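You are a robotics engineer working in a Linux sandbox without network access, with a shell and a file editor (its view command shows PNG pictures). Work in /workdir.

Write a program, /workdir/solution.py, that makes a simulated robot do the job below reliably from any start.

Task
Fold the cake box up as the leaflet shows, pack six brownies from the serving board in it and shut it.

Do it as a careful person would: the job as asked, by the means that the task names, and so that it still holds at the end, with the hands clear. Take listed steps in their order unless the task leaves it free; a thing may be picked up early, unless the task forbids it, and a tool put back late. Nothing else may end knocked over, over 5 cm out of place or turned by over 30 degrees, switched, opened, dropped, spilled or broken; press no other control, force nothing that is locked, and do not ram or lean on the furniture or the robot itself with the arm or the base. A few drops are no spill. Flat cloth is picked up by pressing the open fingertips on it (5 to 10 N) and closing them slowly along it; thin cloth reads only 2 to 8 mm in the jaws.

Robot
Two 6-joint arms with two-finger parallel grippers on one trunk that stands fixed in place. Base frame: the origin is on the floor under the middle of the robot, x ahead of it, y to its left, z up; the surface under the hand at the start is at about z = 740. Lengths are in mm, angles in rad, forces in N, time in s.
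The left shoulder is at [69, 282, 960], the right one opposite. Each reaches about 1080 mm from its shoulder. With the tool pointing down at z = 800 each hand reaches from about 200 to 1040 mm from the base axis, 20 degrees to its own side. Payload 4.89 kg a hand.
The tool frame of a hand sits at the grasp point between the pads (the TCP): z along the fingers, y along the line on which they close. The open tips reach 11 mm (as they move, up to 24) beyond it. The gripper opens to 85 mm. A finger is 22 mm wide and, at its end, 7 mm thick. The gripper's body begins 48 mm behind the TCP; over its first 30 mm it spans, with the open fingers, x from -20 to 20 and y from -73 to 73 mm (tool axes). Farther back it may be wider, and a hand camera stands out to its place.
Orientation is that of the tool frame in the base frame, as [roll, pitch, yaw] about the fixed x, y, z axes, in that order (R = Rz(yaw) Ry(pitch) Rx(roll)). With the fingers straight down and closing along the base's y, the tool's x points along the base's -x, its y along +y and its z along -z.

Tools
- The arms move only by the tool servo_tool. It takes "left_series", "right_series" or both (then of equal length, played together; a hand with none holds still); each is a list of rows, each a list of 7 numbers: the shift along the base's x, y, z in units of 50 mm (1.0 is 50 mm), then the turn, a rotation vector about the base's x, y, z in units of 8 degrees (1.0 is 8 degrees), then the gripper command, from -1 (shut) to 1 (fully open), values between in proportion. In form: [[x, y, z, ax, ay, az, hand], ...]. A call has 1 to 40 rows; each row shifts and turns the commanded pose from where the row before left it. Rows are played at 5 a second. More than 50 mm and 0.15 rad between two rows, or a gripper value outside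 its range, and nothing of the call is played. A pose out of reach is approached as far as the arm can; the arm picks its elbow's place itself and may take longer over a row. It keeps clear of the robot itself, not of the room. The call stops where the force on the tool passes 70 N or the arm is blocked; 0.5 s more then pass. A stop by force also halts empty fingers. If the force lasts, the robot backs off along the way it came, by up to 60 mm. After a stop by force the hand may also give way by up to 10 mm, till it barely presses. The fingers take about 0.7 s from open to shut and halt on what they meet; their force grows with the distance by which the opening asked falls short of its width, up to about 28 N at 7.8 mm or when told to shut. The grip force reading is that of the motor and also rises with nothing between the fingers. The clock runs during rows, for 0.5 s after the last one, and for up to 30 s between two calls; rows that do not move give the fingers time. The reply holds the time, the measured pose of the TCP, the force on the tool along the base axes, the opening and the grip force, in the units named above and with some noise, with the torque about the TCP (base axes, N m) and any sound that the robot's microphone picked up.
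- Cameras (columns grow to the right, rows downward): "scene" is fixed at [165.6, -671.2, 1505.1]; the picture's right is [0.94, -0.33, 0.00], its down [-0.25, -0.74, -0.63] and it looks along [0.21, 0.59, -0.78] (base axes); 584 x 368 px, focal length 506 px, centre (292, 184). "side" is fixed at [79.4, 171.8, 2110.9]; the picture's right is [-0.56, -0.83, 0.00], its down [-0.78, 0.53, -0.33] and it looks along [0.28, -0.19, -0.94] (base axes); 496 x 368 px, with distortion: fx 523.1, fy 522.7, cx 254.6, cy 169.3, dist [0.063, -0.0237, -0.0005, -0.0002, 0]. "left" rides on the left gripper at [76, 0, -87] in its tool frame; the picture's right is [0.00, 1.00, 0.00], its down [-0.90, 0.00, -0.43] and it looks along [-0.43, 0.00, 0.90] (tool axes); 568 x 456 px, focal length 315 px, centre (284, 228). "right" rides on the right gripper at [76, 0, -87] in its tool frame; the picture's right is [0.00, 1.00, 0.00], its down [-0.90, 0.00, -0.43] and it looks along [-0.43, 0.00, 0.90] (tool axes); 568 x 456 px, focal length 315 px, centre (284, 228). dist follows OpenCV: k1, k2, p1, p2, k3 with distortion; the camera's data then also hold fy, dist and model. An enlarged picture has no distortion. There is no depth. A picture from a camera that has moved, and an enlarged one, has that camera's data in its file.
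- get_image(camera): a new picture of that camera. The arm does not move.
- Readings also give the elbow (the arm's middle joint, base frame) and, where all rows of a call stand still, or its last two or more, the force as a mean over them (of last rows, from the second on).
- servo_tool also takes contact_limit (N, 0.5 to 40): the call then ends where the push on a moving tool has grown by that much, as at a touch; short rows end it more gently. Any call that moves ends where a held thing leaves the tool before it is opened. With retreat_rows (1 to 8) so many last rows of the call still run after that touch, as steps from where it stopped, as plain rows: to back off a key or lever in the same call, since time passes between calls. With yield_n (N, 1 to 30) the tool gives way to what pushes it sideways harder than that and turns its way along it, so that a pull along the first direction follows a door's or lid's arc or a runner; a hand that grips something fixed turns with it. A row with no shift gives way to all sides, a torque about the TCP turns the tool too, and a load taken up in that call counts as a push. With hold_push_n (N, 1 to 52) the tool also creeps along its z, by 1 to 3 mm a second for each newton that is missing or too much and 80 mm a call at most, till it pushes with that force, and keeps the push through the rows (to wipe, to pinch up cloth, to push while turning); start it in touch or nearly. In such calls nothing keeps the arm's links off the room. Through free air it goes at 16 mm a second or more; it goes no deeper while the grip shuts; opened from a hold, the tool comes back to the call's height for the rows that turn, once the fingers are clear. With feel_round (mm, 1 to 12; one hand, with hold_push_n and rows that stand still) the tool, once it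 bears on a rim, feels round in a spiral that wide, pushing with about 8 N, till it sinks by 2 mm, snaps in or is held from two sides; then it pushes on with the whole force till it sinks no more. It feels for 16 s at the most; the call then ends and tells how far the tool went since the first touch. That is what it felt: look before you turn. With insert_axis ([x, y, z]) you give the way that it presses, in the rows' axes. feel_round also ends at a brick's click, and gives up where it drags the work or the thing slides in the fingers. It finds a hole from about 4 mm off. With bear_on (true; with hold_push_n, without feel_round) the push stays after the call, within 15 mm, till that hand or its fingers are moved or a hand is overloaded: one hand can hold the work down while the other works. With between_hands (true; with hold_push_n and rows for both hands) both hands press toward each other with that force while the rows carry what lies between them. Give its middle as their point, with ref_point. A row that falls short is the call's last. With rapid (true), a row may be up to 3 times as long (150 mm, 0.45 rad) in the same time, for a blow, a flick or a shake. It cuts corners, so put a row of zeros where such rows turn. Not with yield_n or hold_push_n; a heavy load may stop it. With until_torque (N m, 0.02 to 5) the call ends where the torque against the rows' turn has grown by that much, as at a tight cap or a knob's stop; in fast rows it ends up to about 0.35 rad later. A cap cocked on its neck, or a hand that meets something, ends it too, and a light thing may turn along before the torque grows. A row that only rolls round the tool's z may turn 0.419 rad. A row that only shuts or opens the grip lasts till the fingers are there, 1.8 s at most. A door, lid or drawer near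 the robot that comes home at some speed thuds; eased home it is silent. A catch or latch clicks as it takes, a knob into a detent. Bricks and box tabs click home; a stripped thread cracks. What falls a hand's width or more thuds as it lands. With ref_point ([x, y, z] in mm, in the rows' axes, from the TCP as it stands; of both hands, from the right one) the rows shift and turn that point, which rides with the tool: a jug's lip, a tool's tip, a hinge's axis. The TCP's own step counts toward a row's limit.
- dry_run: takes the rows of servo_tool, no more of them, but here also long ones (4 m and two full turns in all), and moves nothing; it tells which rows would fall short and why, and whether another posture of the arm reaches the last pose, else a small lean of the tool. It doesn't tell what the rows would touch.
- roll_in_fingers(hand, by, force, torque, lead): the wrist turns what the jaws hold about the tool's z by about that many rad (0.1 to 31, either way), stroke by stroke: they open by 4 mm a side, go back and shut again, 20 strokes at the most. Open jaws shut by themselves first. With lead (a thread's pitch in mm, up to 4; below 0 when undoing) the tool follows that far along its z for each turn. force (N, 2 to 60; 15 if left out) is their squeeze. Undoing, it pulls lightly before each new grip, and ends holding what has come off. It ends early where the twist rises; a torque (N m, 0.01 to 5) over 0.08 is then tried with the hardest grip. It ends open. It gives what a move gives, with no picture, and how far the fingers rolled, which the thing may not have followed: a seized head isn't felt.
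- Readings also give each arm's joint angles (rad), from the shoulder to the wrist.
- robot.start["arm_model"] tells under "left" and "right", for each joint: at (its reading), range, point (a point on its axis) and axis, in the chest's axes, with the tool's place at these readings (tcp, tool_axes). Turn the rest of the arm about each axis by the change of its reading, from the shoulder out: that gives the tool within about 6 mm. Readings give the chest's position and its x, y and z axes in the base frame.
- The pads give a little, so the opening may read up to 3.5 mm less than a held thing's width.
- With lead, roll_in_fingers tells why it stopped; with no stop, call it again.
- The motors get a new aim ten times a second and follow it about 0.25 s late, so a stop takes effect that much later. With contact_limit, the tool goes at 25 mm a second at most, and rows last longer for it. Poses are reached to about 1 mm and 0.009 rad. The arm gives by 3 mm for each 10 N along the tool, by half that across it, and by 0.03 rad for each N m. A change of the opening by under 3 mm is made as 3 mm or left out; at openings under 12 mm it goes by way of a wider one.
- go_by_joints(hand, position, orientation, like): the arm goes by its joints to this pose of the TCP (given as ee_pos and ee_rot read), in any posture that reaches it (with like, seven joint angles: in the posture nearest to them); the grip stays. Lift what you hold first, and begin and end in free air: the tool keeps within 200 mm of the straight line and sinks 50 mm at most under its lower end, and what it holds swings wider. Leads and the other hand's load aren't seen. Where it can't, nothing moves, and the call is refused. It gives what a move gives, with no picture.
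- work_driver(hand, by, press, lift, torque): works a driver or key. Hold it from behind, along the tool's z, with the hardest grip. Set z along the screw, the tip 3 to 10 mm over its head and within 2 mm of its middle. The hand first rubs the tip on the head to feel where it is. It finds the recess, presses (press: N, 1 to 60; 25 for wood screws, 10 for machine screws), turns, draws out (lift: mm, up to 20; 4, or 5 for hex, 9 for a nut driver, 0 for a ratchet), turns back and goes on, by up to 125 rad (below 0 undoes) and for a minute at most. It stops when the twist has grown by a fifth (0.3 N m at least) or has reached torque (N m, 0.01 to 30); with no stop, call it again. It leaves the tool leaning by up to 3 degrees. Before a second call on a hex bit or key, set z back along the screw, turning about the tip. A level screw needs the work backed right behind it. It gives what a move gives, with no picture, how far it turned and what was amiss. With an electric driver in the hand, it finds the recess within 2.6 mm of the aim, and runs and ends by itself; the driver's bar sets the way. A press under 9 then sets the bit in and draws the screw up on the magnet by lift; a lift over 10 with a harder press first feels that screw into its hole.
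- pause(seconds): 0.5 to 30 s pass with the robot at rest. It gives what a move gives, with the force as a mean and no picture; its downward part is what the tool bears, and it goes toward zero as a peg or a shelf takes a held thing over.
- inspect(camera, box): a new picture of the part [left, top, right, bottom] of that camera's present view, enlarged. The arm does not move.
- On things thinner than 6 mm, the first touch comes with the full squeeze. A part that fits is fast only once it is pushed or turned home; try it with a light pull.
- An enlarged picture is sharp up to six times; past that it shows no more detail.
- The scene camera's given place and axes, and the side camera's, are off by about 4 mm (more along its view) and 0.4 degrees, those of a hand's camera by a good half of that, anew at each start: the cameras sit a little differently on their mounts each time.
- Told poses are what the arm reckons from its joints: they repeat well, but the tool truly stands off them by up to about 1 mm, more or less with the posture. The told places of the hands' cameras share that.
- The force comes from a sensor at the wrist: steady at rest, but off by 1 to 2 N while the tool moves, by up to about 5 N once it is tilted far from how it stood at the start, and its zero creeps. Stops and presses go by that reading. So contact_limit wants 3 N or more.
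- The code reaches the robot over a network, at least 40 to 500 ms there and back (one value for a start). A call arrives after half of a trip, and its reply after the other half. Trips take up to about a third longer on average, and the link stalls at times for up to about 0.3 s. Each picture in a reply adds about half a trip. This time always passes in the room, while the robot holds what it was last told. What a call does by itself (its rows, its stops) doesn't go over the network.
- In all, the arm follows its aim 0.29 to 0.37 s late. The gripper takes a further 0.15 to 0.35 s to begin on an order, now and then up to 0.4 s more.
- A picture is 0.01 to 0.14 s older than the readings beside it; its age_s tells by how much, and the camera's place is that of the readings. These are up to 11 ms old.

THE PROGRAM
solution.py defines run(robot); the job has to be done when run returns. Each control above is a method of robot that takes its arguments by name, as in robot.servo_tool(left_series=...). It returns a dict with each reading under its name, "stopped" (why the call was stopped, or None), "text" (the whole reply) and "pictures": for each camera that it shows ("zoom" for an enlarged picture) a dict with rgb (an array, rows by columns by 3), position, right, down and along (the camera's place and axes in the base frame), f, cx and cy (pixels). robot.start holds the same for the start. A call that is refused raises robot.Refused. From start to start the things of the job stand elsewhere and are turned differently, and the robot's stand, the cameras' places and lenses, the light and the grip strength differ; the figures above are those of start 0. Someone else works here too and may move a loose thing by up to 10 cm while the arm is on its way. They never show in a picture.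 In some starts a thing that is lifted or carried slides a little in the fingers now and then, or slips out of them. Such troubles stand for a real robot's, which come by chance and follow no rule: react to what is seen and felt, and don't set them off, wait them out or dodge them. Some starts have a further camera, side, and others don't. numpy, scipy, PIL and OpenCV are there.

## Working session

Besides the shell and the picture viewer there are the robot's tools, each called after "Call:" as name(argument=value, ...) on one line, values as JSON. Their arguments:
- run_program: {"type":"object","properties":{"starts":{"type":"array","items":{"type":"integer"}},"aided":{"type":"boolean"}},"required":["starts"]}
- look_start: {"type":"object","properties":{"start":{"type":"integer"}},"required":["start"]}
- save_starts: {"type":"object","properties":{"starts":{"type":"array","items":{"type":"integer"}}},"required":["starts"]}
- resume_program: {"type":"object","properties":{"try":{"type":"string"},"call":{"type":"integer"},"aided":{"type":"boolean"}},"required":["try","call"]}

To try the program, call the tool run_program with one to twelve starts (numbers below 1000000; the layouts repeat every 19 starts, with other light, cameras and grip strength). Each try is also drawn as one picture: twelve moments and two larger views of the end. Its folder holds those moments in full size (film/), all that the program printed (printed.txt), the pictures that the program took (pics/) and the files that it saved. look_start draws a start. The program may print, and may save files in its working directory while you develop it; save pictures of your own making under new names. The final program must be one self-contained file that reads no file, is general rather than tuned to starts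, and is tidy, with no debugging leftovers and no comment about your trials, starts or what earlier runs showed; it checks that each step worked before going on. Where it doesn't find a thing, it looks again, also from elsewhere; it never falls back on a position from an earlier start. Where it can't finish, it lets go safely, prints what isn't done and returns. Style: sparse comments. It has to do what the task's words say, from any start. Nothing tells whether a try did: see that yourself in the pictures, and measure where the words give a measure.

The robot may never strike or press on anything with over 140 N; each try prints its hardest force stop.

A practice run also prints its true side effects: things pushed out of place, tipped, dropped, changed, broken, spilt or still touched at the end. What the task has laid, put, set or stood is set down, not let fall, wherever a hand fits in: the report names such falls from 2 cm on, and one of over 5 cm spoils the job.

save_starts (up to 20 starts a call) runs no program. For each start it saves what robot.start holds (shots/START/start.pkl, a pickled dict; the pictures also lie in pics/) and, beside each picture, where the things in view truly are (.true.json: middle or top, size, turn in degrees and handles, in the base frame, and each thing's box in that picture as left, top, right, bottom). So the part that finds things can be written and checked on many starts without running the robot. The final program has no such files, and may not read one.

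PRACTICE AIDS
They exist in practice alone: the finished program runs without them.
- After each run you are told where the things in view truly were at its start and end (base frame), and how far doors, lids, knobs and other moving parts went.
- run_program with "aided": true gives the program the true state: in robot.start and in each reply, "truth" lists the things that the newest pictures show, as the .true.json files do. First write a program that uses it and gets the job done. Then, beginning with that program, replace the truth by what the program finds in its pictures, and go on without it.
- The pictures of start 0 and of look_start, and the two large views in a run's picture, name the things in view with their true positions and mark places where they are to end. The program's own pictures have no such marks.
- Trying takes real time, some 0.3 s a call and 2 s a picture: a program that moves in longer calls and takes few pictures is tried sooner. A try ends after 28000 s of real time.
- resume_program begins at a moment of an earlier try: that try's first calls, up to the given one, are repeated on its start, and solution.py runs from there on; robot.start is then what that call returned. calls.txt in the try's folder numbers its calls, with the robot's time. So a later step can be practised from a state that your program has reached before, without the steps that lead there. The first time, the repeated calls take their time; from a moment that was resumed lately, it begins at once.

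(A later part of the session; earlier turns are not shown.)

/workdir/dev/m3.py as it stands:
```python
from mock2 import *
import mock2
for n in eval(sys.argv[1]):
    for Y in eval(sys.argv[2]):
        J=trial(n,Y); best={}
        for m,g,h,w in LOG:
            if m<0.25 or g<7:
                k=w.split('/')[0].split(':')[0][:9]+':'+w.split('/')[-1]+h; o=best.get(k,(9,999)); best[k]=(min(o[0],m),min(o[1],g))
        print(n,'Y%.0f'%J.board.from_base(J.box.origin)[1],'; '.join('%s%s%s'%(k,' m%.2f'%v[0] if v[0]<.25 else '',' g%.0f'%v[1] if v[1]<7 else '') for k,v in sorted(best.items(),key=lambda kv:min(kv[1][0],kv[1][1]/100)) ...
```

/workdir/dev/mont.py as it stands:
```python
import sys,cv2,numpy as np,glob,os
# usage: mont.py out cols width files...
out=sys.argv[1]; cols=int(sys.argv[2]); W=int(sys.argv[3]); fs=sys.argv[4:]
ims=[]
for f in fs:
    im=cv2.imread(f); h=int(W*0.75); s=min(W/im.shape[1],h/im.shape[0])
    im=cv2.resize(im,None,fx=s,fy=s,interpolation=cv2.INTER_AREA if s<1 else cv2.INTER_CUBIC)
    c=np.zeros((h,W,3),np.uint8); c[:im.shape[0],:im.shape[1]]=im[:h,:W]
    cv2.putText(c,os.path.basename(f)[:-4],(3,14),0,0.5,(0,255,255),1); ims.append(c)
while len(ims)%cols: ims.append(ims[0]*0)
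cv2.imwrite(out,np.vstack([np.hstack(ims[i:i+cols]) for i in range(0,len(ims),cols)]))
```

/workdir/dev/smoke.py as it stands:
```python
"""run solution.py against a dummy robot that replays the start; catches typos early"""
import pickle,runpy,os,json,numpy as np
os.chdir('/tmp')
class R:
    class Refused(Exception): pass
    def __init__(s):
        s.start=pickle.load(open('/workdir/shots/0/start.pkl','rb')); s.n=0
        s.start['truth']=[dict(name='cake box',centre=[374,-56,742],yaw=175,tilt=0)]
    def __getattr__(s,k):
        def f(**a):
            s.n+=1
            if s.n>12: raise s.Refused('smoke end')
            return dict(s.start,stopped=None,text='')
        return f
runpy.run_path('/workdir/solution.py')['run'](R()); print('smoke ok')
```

Call:
resume_program(try="098_start62", call=331, aided=true)

```text
start 62: the program ran to its end; ended at 957 s after 35 calls; force stops 0; side effects: none; picture: runs/108_start62/film.png
truly, at the start (base frame, mm): cake box middle [694.0, 187.0, 741.0], turned 137.0 degrees; brownie middle [669.0, -123.0, 759.0], turned -137.0 degrees; cake box inside top [693.0, 186.0, 743.0], turned 137.0 degrees; brownie middle [821.0, 31.0, 759.0], turned -139.0 degrees; brownie middle [869.0, 84.0, 759.0], turned -132.0 degrees; brownie middle [620.0, -176.0, 759.0], turned -133.0 degrees; brownie middle [717.0, -69.0, 759.0], turned -130.0 degrees; brownie middle [772.0, -22.0, 759.0], turned -134.0 degrees; cake box right side middle [619.0, 256.0, 741.0], turned to 0.0 degrees (shut 90.0, open 0.0); cake box right front ear middle [692.0, 335.0, 741.0], turned to 0.0 degrees (shut 90.0, open 0.0); cake box right back ear middle [548.0, 178.0, 741.0], turned to 0.0 degrees (shut 90.0, open 0.0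); cake box front wall middle [766.0, 266.0, 741.0], turned to -0.0 degrees (shut 90.0, open 0.0); cake box wall top middle [781.0, 283.0, 741.0], turned to 0.0 degrees (shut 90.0, open 0.0); cake box inner wall middle [796.0, 299.0, 741.0], turned to 0.0 degrees (shut 90.0, open 0.0); cake box back wall middle [622.0, 109.0, 741.0], turned to -0.0 degrees (shut 90.0, open 0.0); cake box left lid wing middle [620.0, -29.0, 741.0], turned to 0.0 degrees (shut 90.0, open 0.0)
truly, at the end (base frame, mm): cake box middle [649.0, 130.0, 741.0], turned 137.0 degrees; cake box inside top [647.0, 129.0, 743.0], turned 137.0 degrees; cake box right side middle [588.0, 186.0, 761.0], turned to 89.3 degrees (shut 90.0, open 0.0); cake box right front ear middle [663.0, 231.0, 761.0], turned to 89.5 degrees (shut 90.0, open 0.0); cake box right lid wing middle [589.0, 179.0, 764.0], turned to 92.6 degrees (shut 90.0, open 0.0)
truly, parts that move: cake box right side turns from 90 (shut) to 0 (open) degrees: 0 at the start, 0 to 89.3 on the way, 89.3 at the end; cake box right front ear turns from 90 (shut) to 0 (open) degrees: 0 at the start, 0 to 89.5 on the way, 89.5 at the end; cake box right back ear turns from 90 (shut) to 0 (open) degrees: 0 at the start, 0 to 90.2 on the way, 89.2 at the end; cake box front wall turns from 90 (shut) to 0 (open) degrees: -0 at the start, -0 to 89.3 on the way, 89.2 at the end; cake box wall top turns from 90 (shut) to 0 (open) degrees: 0 at the start, 0 to 92.4 on the way, 92.4 at the end; cake box inner wall turns from 90 (shut) to 0 (open) degrees: 0 at the start, 0 to 86.6 on the way, 86.6 at the end; cake box back wall turns from 90 (shut) to 0 (open) degrees: -0 at the start, -0 to 90.7 on the way, 86.8 at the end; cake box left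 lid wing turns from 90 (shut) to 0 (open) degrees: 0 at the start, 0 to 93 on the way, 92.8 at the end
[-2.  -4.9] 0.4
  STOP 335 stopped in row 4 (left hand): the held thing left the tool; the commanded pose is now the measured one
  down? False [9.5 8.4 7.1 7.2 8.3 7.7]
first False bw=84 Llidwg=93 Ls=89 lid=74 lidflap=40 Rbe=89 Rlidwg=93 Rs=89
    341 l [  1.2 -59.7 104.1] w54.8 g0.0 [ 1. -0. -0.] bw=84 inw=87 Llidwg=93 lid=74 lidflap=40 Rbe=89 Rlidwg=93 wtop=92
    343 l [  0.3 -64.4  85.8] w50.8 g0.2 [ 1. -1.  1.] bw=84 fw=89 inw=87 Llidwg=93 lid=76 lidflap=44 Rbe=89 wtop=92
    344 l [  0.4 -62.3  80.4] w48.0 g0.0 [ 2. -1.  0.] bw=84 fw=89 inw=87 Llidwg=93 lid=77 lidflap=58 Rbe=89 wtop=92
    345 l [ -0.3 -60.   77.6] w43.6 g0.6 [ 1. -2.  1.] bw=84 fw=89 inw=87 Llidwg=93 lid=77 lidflap=72 Rbe=89 wtop=92
    346 l [ -0.1 -55.1  76.6] w32.8 g1.1 [ 2. -4.  0.] bw=85 fw=89 inw=87 Llidwg=93 lid=78 lidflap=95 Rbe=89 wtop=92
    348 l [ -0.2 -56.8  65.6] w29.2 g2.5 [ 1. -4.  1.] bw=85 fw=89 inw=87 Llidwg=93 lid=82 lidflap=101 Rbe=89 wtop=92
    349 l [ -0.  -57.6  55.8] w28.8 g2.7 [ 1. -6.  1.] bw=86 fw=89 inw=87 Llidwg=93 lid=85 lidflap=100 Rbe=89 wtop=92
    350 l [ -0.  -59.5  52.3] w29.2 g2.9 [ 2. -4.  1.] bw=86 fw=89 inw=87 Llidwg=93 lid=87 lidflap=90 Rbe=89 wtop=92
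    351 l [  0.1 -75.5  48.9] w60.0 g1.0 [ 0. -1.  1.] bw=86 fw=89 inw=87 Llidwg=93 lid=90 lidflap=88 Rbe=89 wtop=92
    352 l [  0.2 -75.8  37.6] w60.0 g0.4 [ 1. -1.  1.] bw=87 fw=89 inw=87 Llidwg=93 lid=94 lidflap=85 Rbe=89 wtop=92
    353 l [  0.2 -75.6  78.3] w59.6 g0.1 [ 2. -0. -1.] bw=87 fw=89 inw=87 Llidwg=93 lid=94 lidflap=85 Rbe=89 wtop=92
    354 l [  0.5 -75.4 123.7] w59.6 g0.1 [ 0. -0. -0.] bw=87 Llidwg=93 Ls=89 lid=94 Rbe=89 Rlidwg=93 Rs=89 wtop=92
  down? True [0.  0.  0.  0.1 0.6 0. ]
    358 r [-0.3 65.9 44.9] w79.6 g0.2 [-1. -1.  1.] bw=87 fw=89 inw=87 Ls=89 lid=94 lidflap=85 Rbe=89 Rlidwg=93 Rs=89 wtop=92
    359 r [  0.   66.9 124.5] w79.6 g0.1 [-0.  0.  1.] bw=87 fw=89 inw=87 Ls=89 lid=94 lidflap=85 Rbe=89 Rlidwg=93 Rs=89 wtop=92
  shut? True 1.08
LAST 7 shutting the box call 366 t956 Rfe=90 Rlidwg=93 Rs=89
```

```bash
cd /workdir; ls runs/108_start62/pics/*.png; python dev/mont.py /tmp/m.png 2 560 $(ls runs/108_start62/pics/*_left.png | head -2); timeout 550 python dev/m3.py "range(38,57)" "[0]" 2>&1 | tail -20
```

```text
runs/108_start62/pics/388_scene.png
runs/108_start62/pics/394_left.png
runs/108_start62/pics/412_left.png
runs/108_start62/pics/418_left.png
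runs/108_start62/pics/421_right.png
38 Y-50 fold_lid:fold_panel:209r m0.17; shut:swing_lid:605r m0.12; shut:swing_lid:604r m0.13; roll_fron:roll_front:400l m0.16
39 Y-0 
40 Y-30 shut:swing_lid:604r m0.22
41 Y-110 shut:swing_lid:604r m0.23
42 Y-10 
43 Y-50 
44 Y-10 fold_lid:fold_panel:216r m0.25; fold_lid:fold_panel:211r m0.25
45 Y0 
46 Y-70 roll_fron:crease_front:374l m0.22; shut:look:92l m0.24
47 Y-170 shut:swing_lid:604r m0.23
48 Y-0 
49 Y-10 
50 Y-150 
51 Y-10 shut:look:92l m0.06; shut:lid_is_down:640l m0.17; shut:lid_is_down:638l m0.17; shut:swing_lid:611l m0.19
52 Y-170 shut:swing_lid:604r m0.23
53 Y-90 
54 Y-28 fold_back:fold_back_wall:437r m0.23; shut:swing_lid:604l m0.17
55 Y-110 
56 Y-10 
```

View /tmp/m.png

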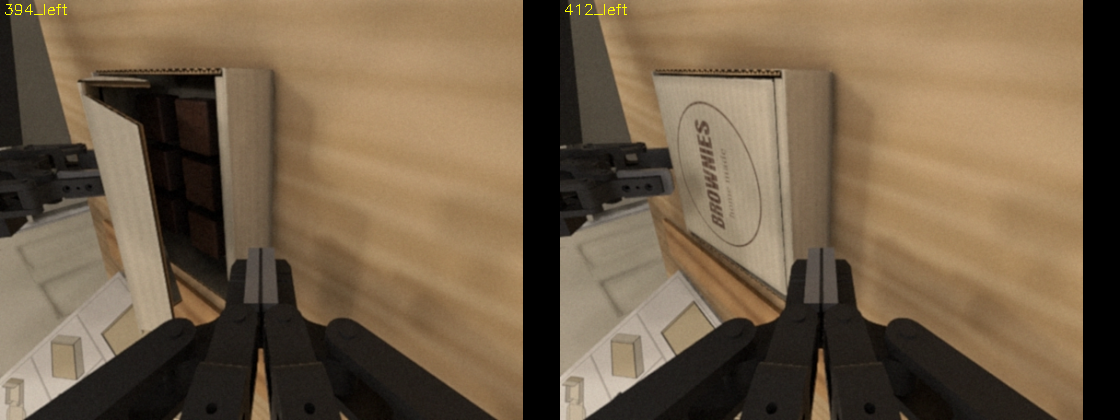

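```bash
cd /workdir; cat dev/p1.py dev/p2.py > solution.py; python dev/smoke.py
```

```text
Stopped, as smoke end. Not done: finding the things, folding the sides, folding the ears, rolling the front wall, folding the back wall, folding the lid's wings and flap, packing the brownies, shutting the box.
smoke ok
```

Call:
run_program(starts=[65,66,67,68,69,70,71])

```text
start 65: the program ran to its end; ended at 917 s after 347 calls; force stops 0; side effects: none; picture: runs/109_start65/film.png
truly, at the start (base frame, mm): cake box middle [618.0, 30.0, 741.0], turned 125.0 degrees; brownie middle [895.0, 16.0, 759.0], turned -133.0 degrees; cake box inside top [616.0, 29.0, 743.0], turned 125.0 degrees; brownie middle [845.0, -36.0, 759.0], turned -140.0 degrees; brownie middle [739.0, -134.0, 759.0], turned -131.0 degrees; brownie middle [639.0, -238.0, 759.0], turned -134.0 degrees; brownie middle [795.0, -88.0, 759.0], turned -135.0 degrees; brownie middle [689.0, -186.0, 759.0], turned -138.0 degrees; cake box right side middle [560.0, 113.0, 741.0], turned to 0.0 degrees (shut 90.0, open 0.0); cake box right front ear middle [649.0, 174.0, 741.0], turned to 0.0 degrees (shut 90.0, open 0.0); cake box right back ear middle [473.0, 53.0, 741.0], turned to 0.0 degrees (shut 90.0, open 0.0); cake box front wall middle [705.0, 90.0, 741.0], turned to -0.0 degrees (shut 90.0, open 0.0); cake box back wall middle [530.0, -31.0, 741.0], turned to -0.0 degrees (shut 90.0, open 0.0); cake box wall top middle [724.0, 103.0, 741.0], turned to 0.0 degrees (shut 90.0, open 0.0); cake box inner wall middle [742.0, 116.0, 741.0], turned to 0.0 degrees (shut 90.0, open 0.0); cake box left lid wing middle [497.0, -165.0, 741.0], turned to 0.0 degrees (shut 90.0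, open 0.0)
truly, at the end (base frame, mm): cake box middle [686.0, 83.0, 741.0], turned 136.0 degrees; brownie middle [673.0, 134.0, 754.0], turned -134.0 degrees; cake box inside top [685.0, 81.0, 743.0], turned 136.0 degrees; brownie middle [706.0, 103.0, 754.0], turned -134.0 degrees; brownie middle [741.0, 73.0, 754.0], turned -134.0 degrees; brownie middle [632.0, 92.0, 754.0], turned -134.0 degrees; brownie middle [664.0, 61.0, 754.0], turned -134.0 degrees; brownie middle [699.0, 29.0, 754.0], turned -134.0 degrees
truly, parts that move: cake box right side turns from 90 (shut) to 0 (open) degrees: 0 at the start, 0 to 149.5 on the way, 89.3 at the end; cake box right front ear turns from 90 (shut) to 0 (open) degrees: 0 at the start, -39.3 to 158.8 on the way, 89.5 at the end; cake box right back ear turns from 90 (shut) to 0 (open) degrees: 0 at the start, -39.3 to 154.8 on the way, 89.2 at the end; cake box front wall turns from 90 (shut) to 0 (open) degrees: -0 at the start, -0 to 91.5 on the way, 89.2 at the end; cake box back wall turns from 90 (shut) to 0 (open) degrees: -0 at the start, -0.2 to 90.6 on the way, 86.8 at the end; cake box wall top turns from 90 (shut) to 0 (open) degrees: 0 at the start, 0 to 107.5 on the way, 92.6 at the end; cake box inner wall turns from 90 (shut) to 0 (open) degrees: 0 at the start, -2.2 to 99.9 on the way, 86.3 at the end; cake box left lid wing turns from 90 (shut) to 0 (open) degrees: 0 at the start, 0 to 172 on the way, 93 at the end
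The box is folded, packed with six brownies and shut.

start 66: the program ran to its end; ended at 1004 s after 451 calls; force stops 0; side effects: none; picture: runs/109_start66/film.png
truly, at the start (base frame, mm): cake box middle [500.0, 1.0, 741.0], turned 141.0 degrees; brownie middle [531.0, -291.0, 759.0], turned -136.0 degrees; cake box inside top [499.0, 0.0, 743.0], turned 141.0 degrees; brownie middle [692.0, -147.0, 759.0], turned -137.0 degrees; brownie middle [583.0, -240.0, 759.0], turned -140.0 degrees; brownie middle [796.0, -47.0, 759.0], turned -135.0 degrees; brownie middle [744.0, -97.0, 759.0], turned -142.0 degrees; brownie middle [634.0, -190.0, 759.0], turned -133.0 degrees; cake box inner wall middle [596.0, 119.0, 741.0], turned to 0.0 degrees (shut 90.0, open 0.0); cake box wall top middle [582.0, 101.0, 741.0], turned to 0.0 degrees (shut 90.0, open 0.0); cake box right front ear middle [490.0, 148.0, 741.0], turned to 0.0 degrees (shut 90.0, open 0.0); cake box front wall middle [568.0, 84.0, 741.0], turned to -0.0 degrees (shut 90.0, open 0.0); cake box left front ear middle [646.0, 21.0, 741.0], turned to 0.0 degrees (shut 90.0, open 0.0); cake box right side middle [422.0, 65.0, 741.0], turned to 0.0 degrees (shut 90.0, open 0.0); leaflet middle [807.0, -335.0, 873.0], turned -140.0 degrees; cake box left side middle [579.0, -63.0, 741.0], turned to 0.0 degrees (shut 90.0, open 0.0)
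truly, at the end (base frame, mm): cake box middle [589.0, 162.0, 741.0], turned 133.0 degrees; brownie middle [582.0, 218.0, 754.0], turned -136.0 degrees; cake box inside top [588.0, 161.0, 743.0], turned 133.0 degrees; brownie middle [612.0, 181.0, 754.0], turned -137.0 degrees; brownie middle [642.0, 147.0, 754.0], turned -137.0 degrees; brownie middle [541.0, 176.0, 754.0], turned -136.0 degrees; brownie middle [585.0, -244.0, 759.0], turned -140.0 degrees; brownie middle [531.0, -291.0, 759.0], turned -136.0 degrees; cake box right side middle [533.0, 222.0, 761.0], turned to 89.2 degrees (shut 90.0, open 0.0); cake box right back ear middle [485.0, 147.0, 761.0], turned to 82.6 degrees (shut 90.0, open 0.0); cake box wall top middle [650.0, 219.0, 781.0], turned to 78.1 degrees (shut 90.0, open 0.0); cake box right lid wing middle [401.0, 90.0, 816.0], turned to 92.9 degrees (shut 90.0, open 0.0); cake box right front ear middle [610.0, 261.0, 761.0], turned to 89.5 degrees (shut 90.0, open 0.0); cake box back wall middle [513.0, 91.0, 752.0], turned to 30.9 degrees (shut 90.0, open 0.0); cake box inner wall middle [647.0, 216.0, 763.0], turned to 100.6 degrees (shut 90.0, open 0.0); cake box lid middle [450.0, 31.0, 802.0], turned to -1.0 degrees (shut 90.0, open 0.0)
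truly, parts that move: cake box inner wall turns from 90 (shut) to 0 (open) degrees: 0 at the start, -2.2 to 110.8 on the way, 100.6 at the end; cake box wall top turns from 90 (shut) to 0 (open) degrees: 0 at the start, 0 to 100.8 on the way, 78.1 at the end; cake box right front ear turns from 90 (shut) to 0 (open) degrees: 0 at the start, -56.7 to 157.2 on the way, 89.5 at the end; cake box front wall turns from 90 (shut) to 0 (open) degrees: -0 at the start, -0.1 to 91.1 on the way, 89.4 at the end; cake box left front ear turns from 90 (shut) to 0 (open) degrees: 0 at the start, -24.8 to 154.4 on the way, 89.5 at the end; cake box right side turns from 90 (shut) to 0 (open) degrees: 0 at the start, 0 to 154.1 on the way, 89.2 at the end; cake box left side turns from 90 (shut) to 0 (open) degrees: 0 at the start, 0 to 145.1 on the way, 88.1 at the end; cake box left lid wing turns from 90 (shut) to 0 (open) degrees: 0 at the start, 0 to 172 on the way, 93 at the end
Stopped, as not all brownies could be packed. Not done: packing the brownies, shutting the box.

start 67: the program ran to its end; ended at 865 s after 348 calls; force stops 0; side effects: none; picture: runs/109_start67/film.png
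truly, at the start (base frame, mm): cake box middle [617.0, 173.0, 742.0], turned -67.0 degrees; brownie middle [739.0, 24.0, 759.0], turned 43.0 degrees; cake box inside top [619.0, 173.0, 743.0], turned -67.0 degrees; brownie middle [788.0, 77.0, 759.0], turned 47.0 degrees; brownie middle [690.0, -28.0, 759.0], turned 50.0 degrees; brownie middle [635.0, -75.0, 759.0], turned 46.0 degrees; brownie middle [536.0, -180.0, 759.0], turned 48.0 degrees; brownie middle [585.0, -127.0, 759.0], turned 41.0 degrees; cake box left side middle [578.0, 266.0, 742.0], turned to -0.0 degrees (shut 90.0, open 0.0); leaflet middle [760.0, -199.0, 873.0], turned -136.0 degrees; cake box left front ear middle [479.0, 224.0, 742.0], turned to -0.0 degrees (shut 90.0, open 0.0); cake box left back ear middle [675.0, 307.0, 742.0], turned to 0.0 degrees (shut 90.0, open 0.0); cake box front wall middle [519.0, 132.0, 742.0], turned to -0.0 degrees (shut 90.0, open 0.0); cake box back wall middle [715.0, 214.0, 742.0], turned to -0.1 degrees (shut 90.0, open 0.0); cake box wall top middle [498.0, 123.0, 742.0], turned to 0.0 degrees (shut 90.0, open 0.0); cake box inner wall middle [478.0, 114.0, 742.0], turned to 0.0 degrees (shut 90.0, open 0.0)
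truly, at the end (base frame, mm): cake box middle [528.0, 87.0, 741.0], turned -47.0 degrees; brownie middle [475.0, 102.0, 754.0], turned 43.0 degrees; cake box inside top [529.0, 89.0, 743.0], turned -47.0 degrees; brownie middle [507.0, 68.0, 754.0], turned 43.0 degrees; brownie middle [539.0, 35.0, 754.0], turned 43.0 degrees; brownie middle [519.0, 143.0, 754.0], turned 43.0 degrees; brownie middle [551.0, 110.0, 754.0], turned 43.0 degrees; brownie middle [583.0, 77.0, 754.0], turned 44.0 degrees; cake box left back ear middle [548.0, 188.0, 761.0], turned to 89.2 degrees (shut 90.0, open 0.0); cake box left lid wing middle [479.0, 146.0, 765.0], turned to 92.2 degrees (shut 90.0, open 0.0); cake box left side middle [472.0, 147.0, 761.0], turned to 89.1 degrees (shut 90.0, open 0.0); leaflet middle [760.0, -199.0, 873.0], turned -136.0 degrees; cake box back wall middle [591.0, 147.0, 761.0], turned to 86.8 degrees (shut 90.0, open 0.0); cake box lid middle [533.0, 92.0, 779.0], turned to 93.9 degrees (shut 90.0, open 0.0); cake box right front ear middle [506.0, -12.0, 761.0], turned to 89.5 degrees (shut 90.0, open 0.0)
truly, parts that move: cake box left side turns from 90 (shut) to 0 (open) degrees: -0 at the start, -0 to 155.8 on the way, 89.1 at the end; cake box left front ear turns from 90 (shut) to 0 (open) degrees: -0 at the start, -62.2 to 157 on the way, 89.5 at the end; cake box left back ear turns from 90 (shut) to 0 (open) degrees: 0 at the start, -62.1 to 158.7 on the way, 89.2 at the end; cake box front wall turns from 90 (shut) to 0 (open) degrees: -0 at the start, -0 to 90.7 on the way, 89.2 at the end; cake box back wall turns from 90 (shut) to 0 (open) degrees: -0.1 at the start, -0.4 to 90.6 on the way, 86.8 at the end; cake box wall top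 turns from 90 (shut) to 0 (open) degrees: 0 at the start, 0 to 102.5 on the way, 90 at the end; cake box inner wall turns from 90 (shut) to 0 (open) degrees: 0 at the start, -2.2 to 109.1 on the way, 89 at the end; cake box right front ear turns from 90 (shut) to 0 (open) degrees: -0 at the start, -53.5 to 157.5 on the way, 89.5 at the end
The box is folded, packed with six brownies and shut.

start 68: the program ran to its end; ended at 1042 s after 463 calls; force stops 0; side effects: brownie was let fall 3 cm into its place; picture: runs/109_start68/film.png
truly, at the start (base frame, mm): cake box middle [423.0, -108.0, 741.0], turned -147.0 degrees; brownie middle [634.0, 181.0, 759.0], turned -83.0 degrees; cake box inside top [424.0, -109.0, 743.0], turned -147.0 degrees; brownie middle [664.0, -178.0, 759.0], turned -84.0 degrees; brownie middle [648.0, -35.0, 759.0], turned -81.0 degrees; brownie middle [649.0, 37.0, 759.0], turned -85.0 degrees; brownie middle [656.0, -107.0, 759.0], turned -88.0 degrees; brownie middle [642.0, 109.0, 759.0], turned -90.0 degrees; snowman head middle [653.0, 413.0, 767.0], turned -90.0 degrees; cake box lid flap middle [590.0, -361.0, 741.0], turned to 0.0 degrees (shut 90.0, open 0.0); snowman body middle [653.0, 463.0, 766.0], turned -90.0 degrees; fence panel middle [705.0, 438.0, 766.0], turned -90.0 degrees; wafer roll middle [594.0, 485.0, 762.0], turned 0.0 degrees; fir tree middle [749.0, 438.0, 790.0], turned -90.0 degrees; cake box left lid wing middle [615.0, -232.0, 741.0], turned to 0.0 degrees (shut 90.0, open 0.0); cake box lid middle [537.0, -281.0, 741.0], turned to 0.0 degrees (shut 90.0, open 0.0)
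truly, at the end (base frame, mm): cake box middle [559.0, -41.0, 741.0], turned -176.0 degrees; brownie middle [589.0, 28.0, 762.0], turned 98.0 degrees; cake box inside top [559.0, -42.0, 743.0], turned -176.0 degrees; brownie middle [509.0, -14.0, 754.0], turned -86.0 degrees; brownie middle [556.0, -11.0, 754.0], turned -86.0 degrees; brownie middle [615.0, -39.0, 754.0], turned -85.0 degrees; brownie middle [683.0, -110.0, 759.0], turned -87.0 degrees; brownie middle [690.0, -181.0, 759.0], turned -84.0 degrees; cake box left side middle [641.0, -34.0, 761.0], turned to 88.7 degrees (shut 90.0, open 0.0); cake box wall top middle [553.0, 43.0, 781.0], turned to 86.7 degrees (shut 90.0, open 0.0); cake box left back ear middle [625.0, -122.0, 761.0], turned to 81.8 degrees (shut 90.0, open 0.0); cake box left front ear middle [611.0, 47.0, 761.0], turned to 89.5 degrees (shut 90.0, open 0.0); cake box inner wall middle [553.0, 39.0, 762.0], turned to 92.3 degrees (shut 90.0, open 0.0); cake box front wall middle [553.0, 46.0, 761.0], turned to 89.2 degrees (shut 90.0, open 0.0); serving board middle [677.0, -3.0, 744.0], turned -86.0 degrees; cake box left lid wing middle [649.0, -220.0, 816.0], turned to 93.2 degrees (shut 90.0, open 0.0)
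truly, parts that move: cake box lid flap turns from 90 (shut) to 0 (open) degrees: 0 at the start, 0 to 98.9 on the way, 51.2 at the end; cake box left lid wing turns from 90 (shut) to 0 (open) degrees: 0 at the start, 0 to 172 on the way, 93.2 at the end; cake box lid turns from 90 (shut) to 0 (open) degrees: 0 at the start, -0.6 to 0.9 on the way, -0.6 at the end; cake box right lid wing turns from 90 (shut) to 0 (open) degrees: 0 at the start, 0 to 172 on the way, 93.5 at the end; cake box left back ear turns from 90 (shut) to 0 (open) degrees: 0 at the start, -36.4 to 157.8 on the way, 81.8 at the end; cake box back wall turns from 90 (shut) to 0 (open) degrees: -0 at the start, -0.4 to 90 on the way, 31.1 at the end; cake box left front ear turns from 90 (shut) to 0 (open) degrees: 0 at the start, -36.5 to 153.1 on the way, 89.5 at the end; cake box right back ear turns from 90 (shut) to 0 (open) degrees: 0 at the start, -26.7 to 155.1 on the way, 81.8 at the end
Stopped, as not all brownies could be packed. Not done: packing the brownies, shutting the box.

start 69: the program ran to its end; ended at 1021 s after 382 calls; force stops 0; side effects: none; picture: runs/109_start69/film.png
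truly, at the start (base frame, mm): cake box middle [529.0, -12.0, 741.0], turned 113.0 degrees; brownie middle [822.0, 1.0, 759.0], turned -129.0 degrees; cake box inside top [528.0, -13.0, 743.0], turned 113.0 degrees; brownie middle [677.0, -160.0, 759.0], turned -127.0 degrees; brownie middle [776.0, -55.0, 759.0], turned -136.0 degrees; brownie middle [730.0, -110.0, 759.0], turned -131.0 degrees; brownie middle [585.0, -270.0, 759.0], turned -130.0 degrees; brownie middle [631.0, -215.0, 759.0], turned -134.0 degrees; leaflet middle [798.0, -289.0, 873.0], turned -138.0 degrees; cake box right front ear middle [589.0, 123.0, 741.0], turned to 0.0 degrees (shut 90.0, open 0.0); cake box right side middle [490.0, 81.0, 741.0], turned to 0.0 degrees (shut 90.0, open 0.0); cake box inner wall middle [669.0, 47.0, 741.0], turned to 0.0 degrees (shut 90.0, open 0.0); cake box wall top middle [648.0, 38.0, 741.0], turned to 0.0 degrees (shut 90.0, open 0.0); cake box front wall middle [627.0, 29.0, 741.0], turned to -0.0 degrees (shut 90.0, open 0.0); serving board middle [705.0, -136.0, 744.0], turned -132.0 degrees; cake box right back ear middle [393.0, 40.0, 741.0], turned to 0.0 degrees (shut 90.0, open 0.0)
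truly, at the end (base frame, mm): cake box middle [650.0, 95.0, 741.0], turned 140.0 degrees; brownie middle [636.0, 147.0, 754.0], turned -130.0 degrees; cake box inside top [649.0, 94.0, 743.0], turned 140.0 degrees; brownie middle [669.0, 118.0, 754.0], turned -130.0 degrees; brownie middle [705.0, 89.0, 754.0], turned -130.0 degrees; brownie middle [596.0, 102.0, 754.0], turned -130.0 degrees; brownie middle [630.0, 71.0, 754.0], turned -130.0 degrees; brownie middle [665.0, 41.0, 754.0], turned -130.0 degrees; leaflet middle [798.0, -289.0, 873.0], turned -138.0 degrees
truly, parts that move: cake box right front ear turns from 90 (shut) to 0 (open) degrees: 0 at the start, -58 to 158.7 on the way, 89.5 at the end; cake box right side turns from 90 (shut) to 0 (open) degrees: 0 at the start, 0 to 154.4 on the way, 89.6 at the end; cake box inner wall turns from 90 (shut) to 0 (open) degrees: 0 at the start, -2.2 to 108.4 on the way, 84.4 at the end; cake box wall top turns from 90 (shut) to 0 (open) degrees: 0 at the start, 0 to 103 on the way, 94.5 at the end; cake box front wall turns from 90 (shut) to 0 (open) degrees: -0 at the start, -0 to 90.9 on the way, 89.3 at the end; cake box right back ear turns from 90 (shut) to 0 (open) degrees: 0 at the start, -57.9 to 159.6 on the way, 89.2 at the end; cake box left side turns from 90 (shut) to 0 (open) degrees: 0 at the start, 0 to 146.1 on the way, 89.6 at the end; cake box left front ear turns from 90 (shut) to 0 (open) degrees: 0 at the start, -27.5 to 154.2 on the way, 89.5 at the end
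The box is folded, packed with six brownies and shut.

start 70: the program ran to its end; ended at 934 s after 365 calls; force stops 0; side effects: none; picture: runs/109_start70/film.png
truly, at the start (base frame, mm): cake box middle [742.0, 198.0, 741.0], turned 135.0 degrees; brownie middle [747.0, -111.0, 759.0], turned -129.0 degrees; cake box inside top [741.0, 197.0, 743.0], turned 135.0 degrees; brownie middle [981.0, 162.0, 759.0], turned -128.0 degrees; brownie middle [838.0, 1.0, 759.0], turned -126.0 degrees; brownie middle [935.0, 107.0, 759.0], turned -135.0 degrees; brownie middle [890.0, 51.0, 759.0], turned -130.0 degrees; brownie middle [792.0, -55.0, 759.0], turned -133.0 degrees; cake box right side middle [671.0, 269.0, 741.0], turned to 0.0 degrees (shut 90.0, open 0.0); cake box right back ear middle [596.0, 194.0, 741.0], turned to 0.0 degrees (shut 90.0, open 0.0); cake box lid flap middle [528.0, -17.0, 741.0], turned to 0.0 degrees (shut 90.0, open 0.0); cake box right front ear middle [747.0, 345.0, 741.0], turned to 0.0 degrees (shut 90.0, open 0.0); cake box back wall middle [667.0, 122.0, 741.0], turned to -0.0 degrees (shut 90.0, open 0.0); cake box left lid wing middle [659.0, -16.0, 741.0], turned to 0.0 degrees (shut 90.0, open 0.0); cake box right lid wing middle [529.0, 114.0, 741.0], turned to 0.0 degrees (shut 90.0, open 0.0); cake box lid middle [596.0, 51.0, 741.0], turned to 0.0 degrees (shut 90.0, open 0.0)
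truly, at the end (base frame, mm): cake box middle [725.0, 167.0, 741.0], turned 142.0 degrees; brownie middle [708.0, 219.0, 754.0], turned -128.0 degrees; cake box inside top [724.0, 166.0, 743.0], turned 142.0 degrees; brownie middle [745.0, 190.0, 754.0], turned -129.0 degrees; brownie middle [779.0, 161.0, 754.0], turned -129.0 degrees; brownie middle [669.0, 171.0, 754.0], turned -128.0 degrees; brownie middle [704.0, 146.0, 754.0], turned -129.0 degrees; brownie middle [742.0, 114.0, 754.0], turned -129.0 degrees
truly, parts that move: cake box right side turns from 90 (shut) to 0 (open) degrees: 0 at the start, 0 to 146.2 on the way, 89.1 at the end; cake box right back ear turns from 90 (shut) to 0 (open) degrees: 0 at the start, -27.6 to 155.9 on the way, 89.3 at the end; cake box lid flap turns from 90 (shut) to 0 (open) degrees: 0 at the start, 0 to 105.4 on the way, 85.3 at the end; cake box right front ear turns from 90 (shut) to 0 (open) degrees: 0 at the start, -27.7 to 158.1 on the way, 89.5 at the end; cake box back wall turns from 90 (shut) to 0 (open) degrees: -0 at the start, -0.1 to 90.6 on the way, 86.8 at the end; cake box left lid wing turns from 90 (shut) to 0 (open) degrees: 0 at the start, 0 to 172 on the way, 92.7 at the end; cake box right lid wing turns from 90 (shut) to 0 (open) degrees: 0 at the start, 0 to 172 on the way, 92.9 at the end; cake box lid turns from 90 (shut) to 0 (open) degrees: 0 at the start, -0.6 to 94 on the way, 94 at the end
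The box is folded, packed with six brownies and shut.

start 71: the program ran to its end; ended at 953 s after 365 calls; force stops 0; side effects: none; picture: runs/109_start71/film.png
truly, at the start (base frame, mm): cake box middle [582.0, -19.0, 741.0], turned 129.0 degrees; brownie middle [696.0, -143.0, 759.0], turned -135.0 degrees; cake box inside top [581.0, -20.0, 743.0], turned 129.0 degrees; brownie middle [589.0, -240.0, 759.0], turned -138.0 degrees; brownie middle [796.0, -40.0, 759.0], turned -133.0 degrees; brownie middle [640.0, -188.0, 759.0], turned -131.0 degrees; brownie middle [746.0, -91.0, 759.0], turned -140.0 degrees; brownie middle [539.0, -292.0, 759.0], turned -134.0 degrees; cake box left lid wing middle [478.0, -222.0, 741.0], turned to 0.0 degrees (shut 90.0, open 0.0); cake box right front ear middle [601.0, 128.0, 741.0], turned to 0.0 degrees (shut 90.0, open 0.0); cake box wall top middle [682.0, 63.0, 741.0], turned to 0.0 degrees (shut 90.0, open 0.0); cake box front wall middle [664.0, 49.0, 741.0], turned to -0.0 degrees (shut 90.0, open 0.0); cake box inner wall middle [700.0, 78.0, 741.0], turned to 0.0 degrees (shut 90.0, open 0.0); cake box right side middle [518.0, 60.0, 741.0], turned to 0.0 degrees (shut 90.0, open 0.0); cake box left back ear middle [564.0, -163.0, 741.0], turned to 0.0 degrees (shut 90.0, open 0.0); leaflet middle [853.0, -301.0, 873.0], turned -126.0 degrees
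truly, at the end (base frame, mm): cake box middle [662.0, 95.0, 741.0], turned 136.0 degrees; brownie middle [650.0, 148.0, 754.0], turned -134.0 degrees; cake box inside top [660.0, 94.0, 743.0], turned 136.0 degrees; brownie middle [682.0, 116.0, 754.0], turned -135.0 degrees; brownie middle [715.0, 85.0, 754.0], turned -135.0 degrees; brownie middle [608.0, 106.0, 754.0], turned -135.0 degrees; brownie middle [637.0, 75.0, 754.0], turned -134.0 degrees; brownie middle [674.0, 40.0, 754.0], turned -134.0 degrees; serving board middle [669.0, -168.0, 744.0], turned -137.0 degrees
truly, parts that move: cake box left lid wing turns from 90 (shut) to 0 (open) degrees: 0 at the start, 0 to 172 on the way, 92.9 at the end; cake box right front ear turns from 90 (shut) to 0 (open) degrees: 0 at the start, -52 to 159.6 on the way, 89.5 at the end; cake box wall top turns from 90 (shut) to 0 (open) degrees: 0 at the start, 0 to 104.9 on the way, 91.8 at the end; cake box front wall turns from 90 (shut) to 0 (open) degrees: -0 at the start, -0 to 91.3 on the way, 89.2 at the end; cake box inner wall turns from 90 (shut) to 0 (open) degrees: 0 at the start, -2.1 to 110.5 on the way, 87.1 at the end; cake box right side turns from 90 (shut) to 0 (open) degrees: 0 at the start, 0 to 152.8 on the way, 89.2 at the end; cake box left back ear turns from 90 (shut) to 0 (open) degrees: 0 at the start, -28.5 to 157.7 on the way, 89.2 at the end; cake box lid flap turns from 90 (shut) to 0 (open) degrees: 0 at the start, 0 to 107 on the way, 85.1 at the end
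The box is folded, packed with six brownies and shut.
```

View /workdir/runs/109_start66/film.png

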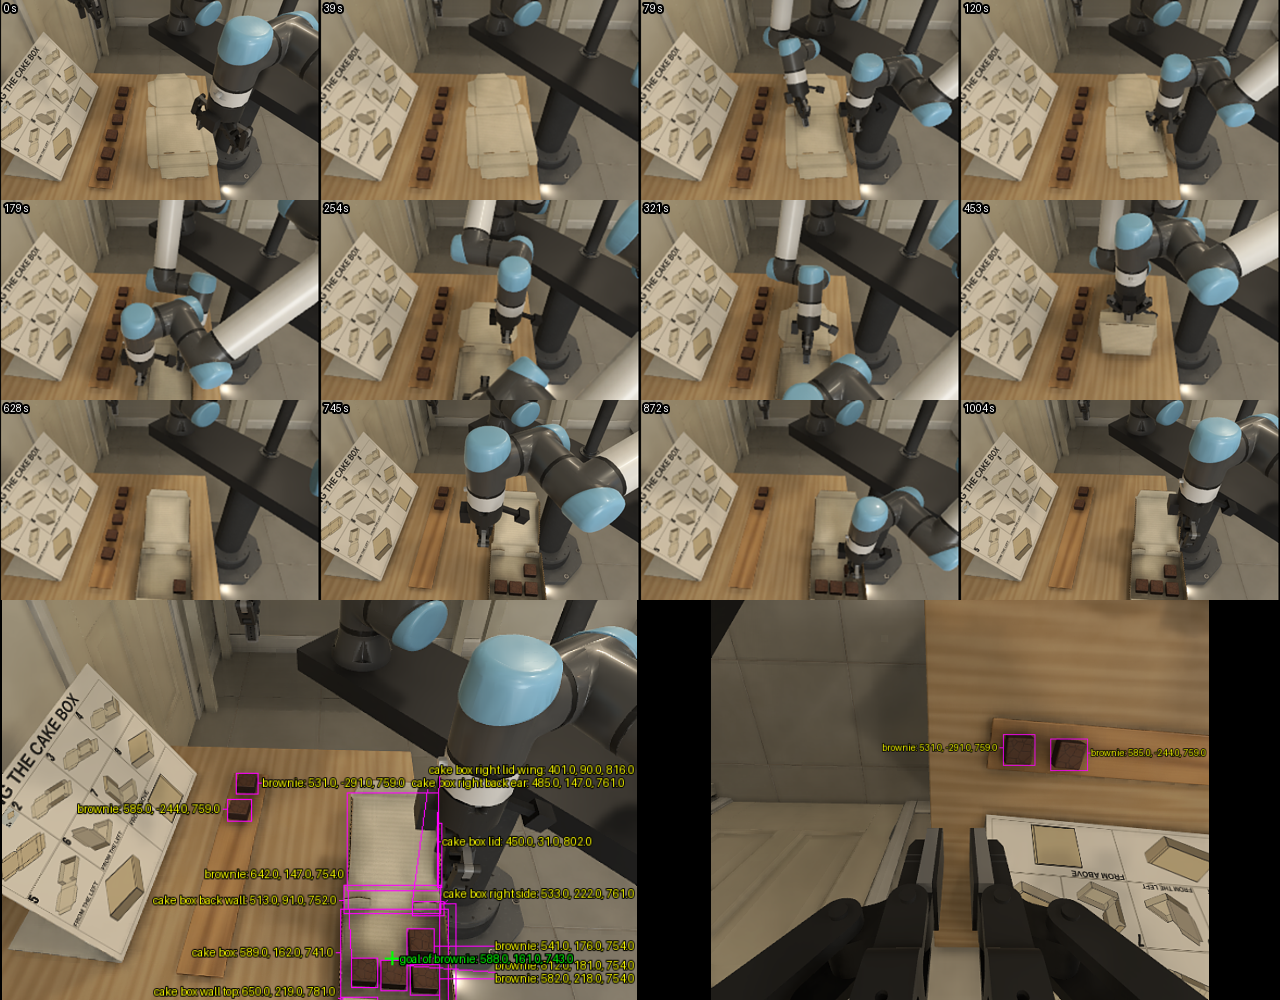

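View /workdir/runs/109_start68/film.png

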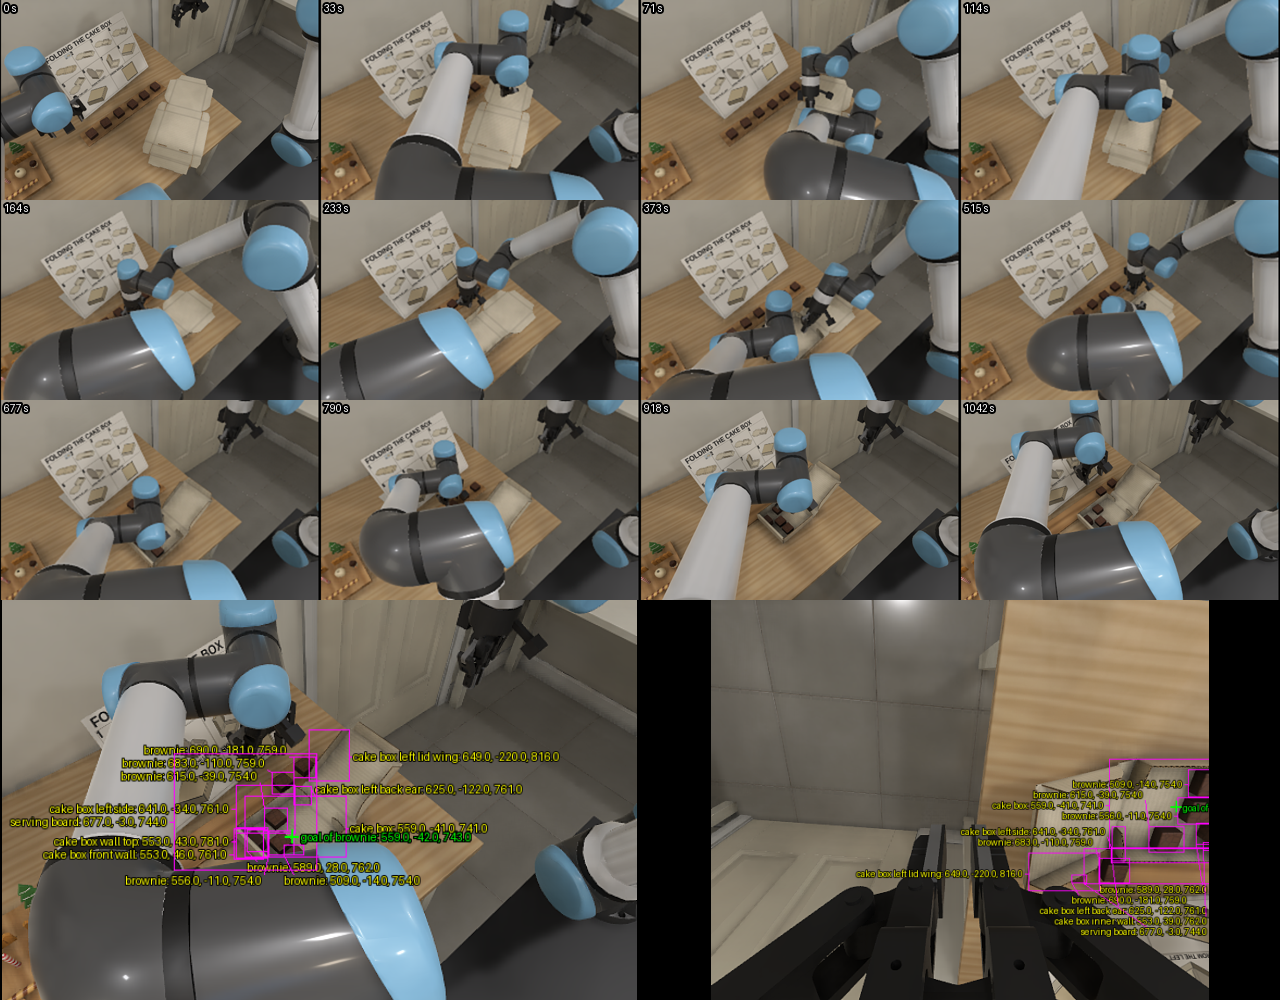

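```bash
cd /workdir; for s in 66 68; do ls runs/109_start$s/pics/*.png | xargs -n1 basename | tr '\n' ' '; echo; grep get_image runs/109_start$s/calls.txt | awk '{printf "%s ", $1}'; echo; done
```

```text
000_left.png 000_right.png 000_scene.png 000_side.png 003_scene.png 004_left.png 005_right.png 011_right.png 014_right.png 016_right.png 020_left.png 023_left.png 025_left.png 035_left.png 059_left.png 065_left.png 076_left.png 085_left.png 106_left.png 116_right.png 128_right.png 137_left.png 153_left.png 200_left.png 218_right.png 256_left.png 260_left.png 264_right.png 271_right.png 276_right.png 281_left.png 287_left.png 292_left.png 296_left.png 303_left.png 308_left.png 312_left.png 319_left.png 324_left.png 328_left.png 334_left.png 341_left.png 342_scene.png 344_left.png 348_left.png 354_left.png 361_left.png 365_left.png 372_left.png 379_left.png 383_left.png 389_left.png 397_left.png 401_left.png 407_left.png 414_left.png 418_left.png 425_left.png 432_left.png 436_left.png 442_left.png 449_left.png 454_left.png 460_left.png 467_left.png 471_left.png 477_left.png 485_left.png 489_left.png 495_left.png 
3 4 5 10 12 14 17 19 21 28 45 49 57 64 81 89 99 107 121 162 178 213 216 220 227 232 236 242 247 251 257 262 266 272 277 281 287 293 294 296 300 306 313 317 323 330 334 340 347 351 357 364 368 374 381 385 391 398 402 408 415 419 425 432 436 442 
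000_left.png 000_right.png 000_scene.png 000_side.png 004_scene.png 005_left.png 006_right.png 012_right.png 015_right.png 017_right.png 021_left.png 024_left.png 026_left.png 029_left.png 031_left.png 041_left.png 065_left.png 071_left.png 082_left.png 090_right.png 112_right.png 121_right.png 133_right.png 143_left.png 159_left.png 206_left.png 224_right.png 262_left.png 265_left.png 269_left.png 276_left.png 281_left.png 285_left.png 292_left.png 297_left.png 301_left.png 307_left.png 313_left.png 317_left.png 323_left.png 330_left.png 335_left.png 341_left.png 348_left.png 353_left.png 359_left.png 366_left.png 369_left.png 373_left.png 380_left.png 387_left.png 391_left.png 398_left.png 405_left.png 409_left.png 415_left.png 423_left.png 426_left.png 430_left.png 436_left.png 443_left.png 444_scene.png 446_left.png 450_left.png 456_left.png 463_left.png 467_left.png 473_left.png 481_left.png 485_left.png 491_left.png 498_left.png 502_left.png 509_left.png 
3 4 5 10 12 14 17 19 21 23 25 32 49 53 61 68 85 93 103 111 125 166 182 217 220 224 230 235 239 245 250 254 260 265 269 275 282 286 292 299 303 309 316 319 323 329 336 340 346 353 357 363 370 373 377 383 390 391 393 397 403 410 414 420 427 431 437 444 448 454 
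```

```bash
cd /workdir/runs/109_start66/pics; python /workdir/dev/mont.py /tmp/a.png 5 300 $(for n in 324 328 334 341 344 348 354 361 365 372 379 383 389 397 401; do echo ${n}_left.png; done); cd ../../109_start68/pics;  python /workdir/dev/mont.py /tmp/b.png 5 300 $(for n in 297 301 307 313 317 323 330 335 341 348 353 359 366 369 373 380 387 391 398 405; do echo ${n}_left.png; done)
```

```text
(no output)
```

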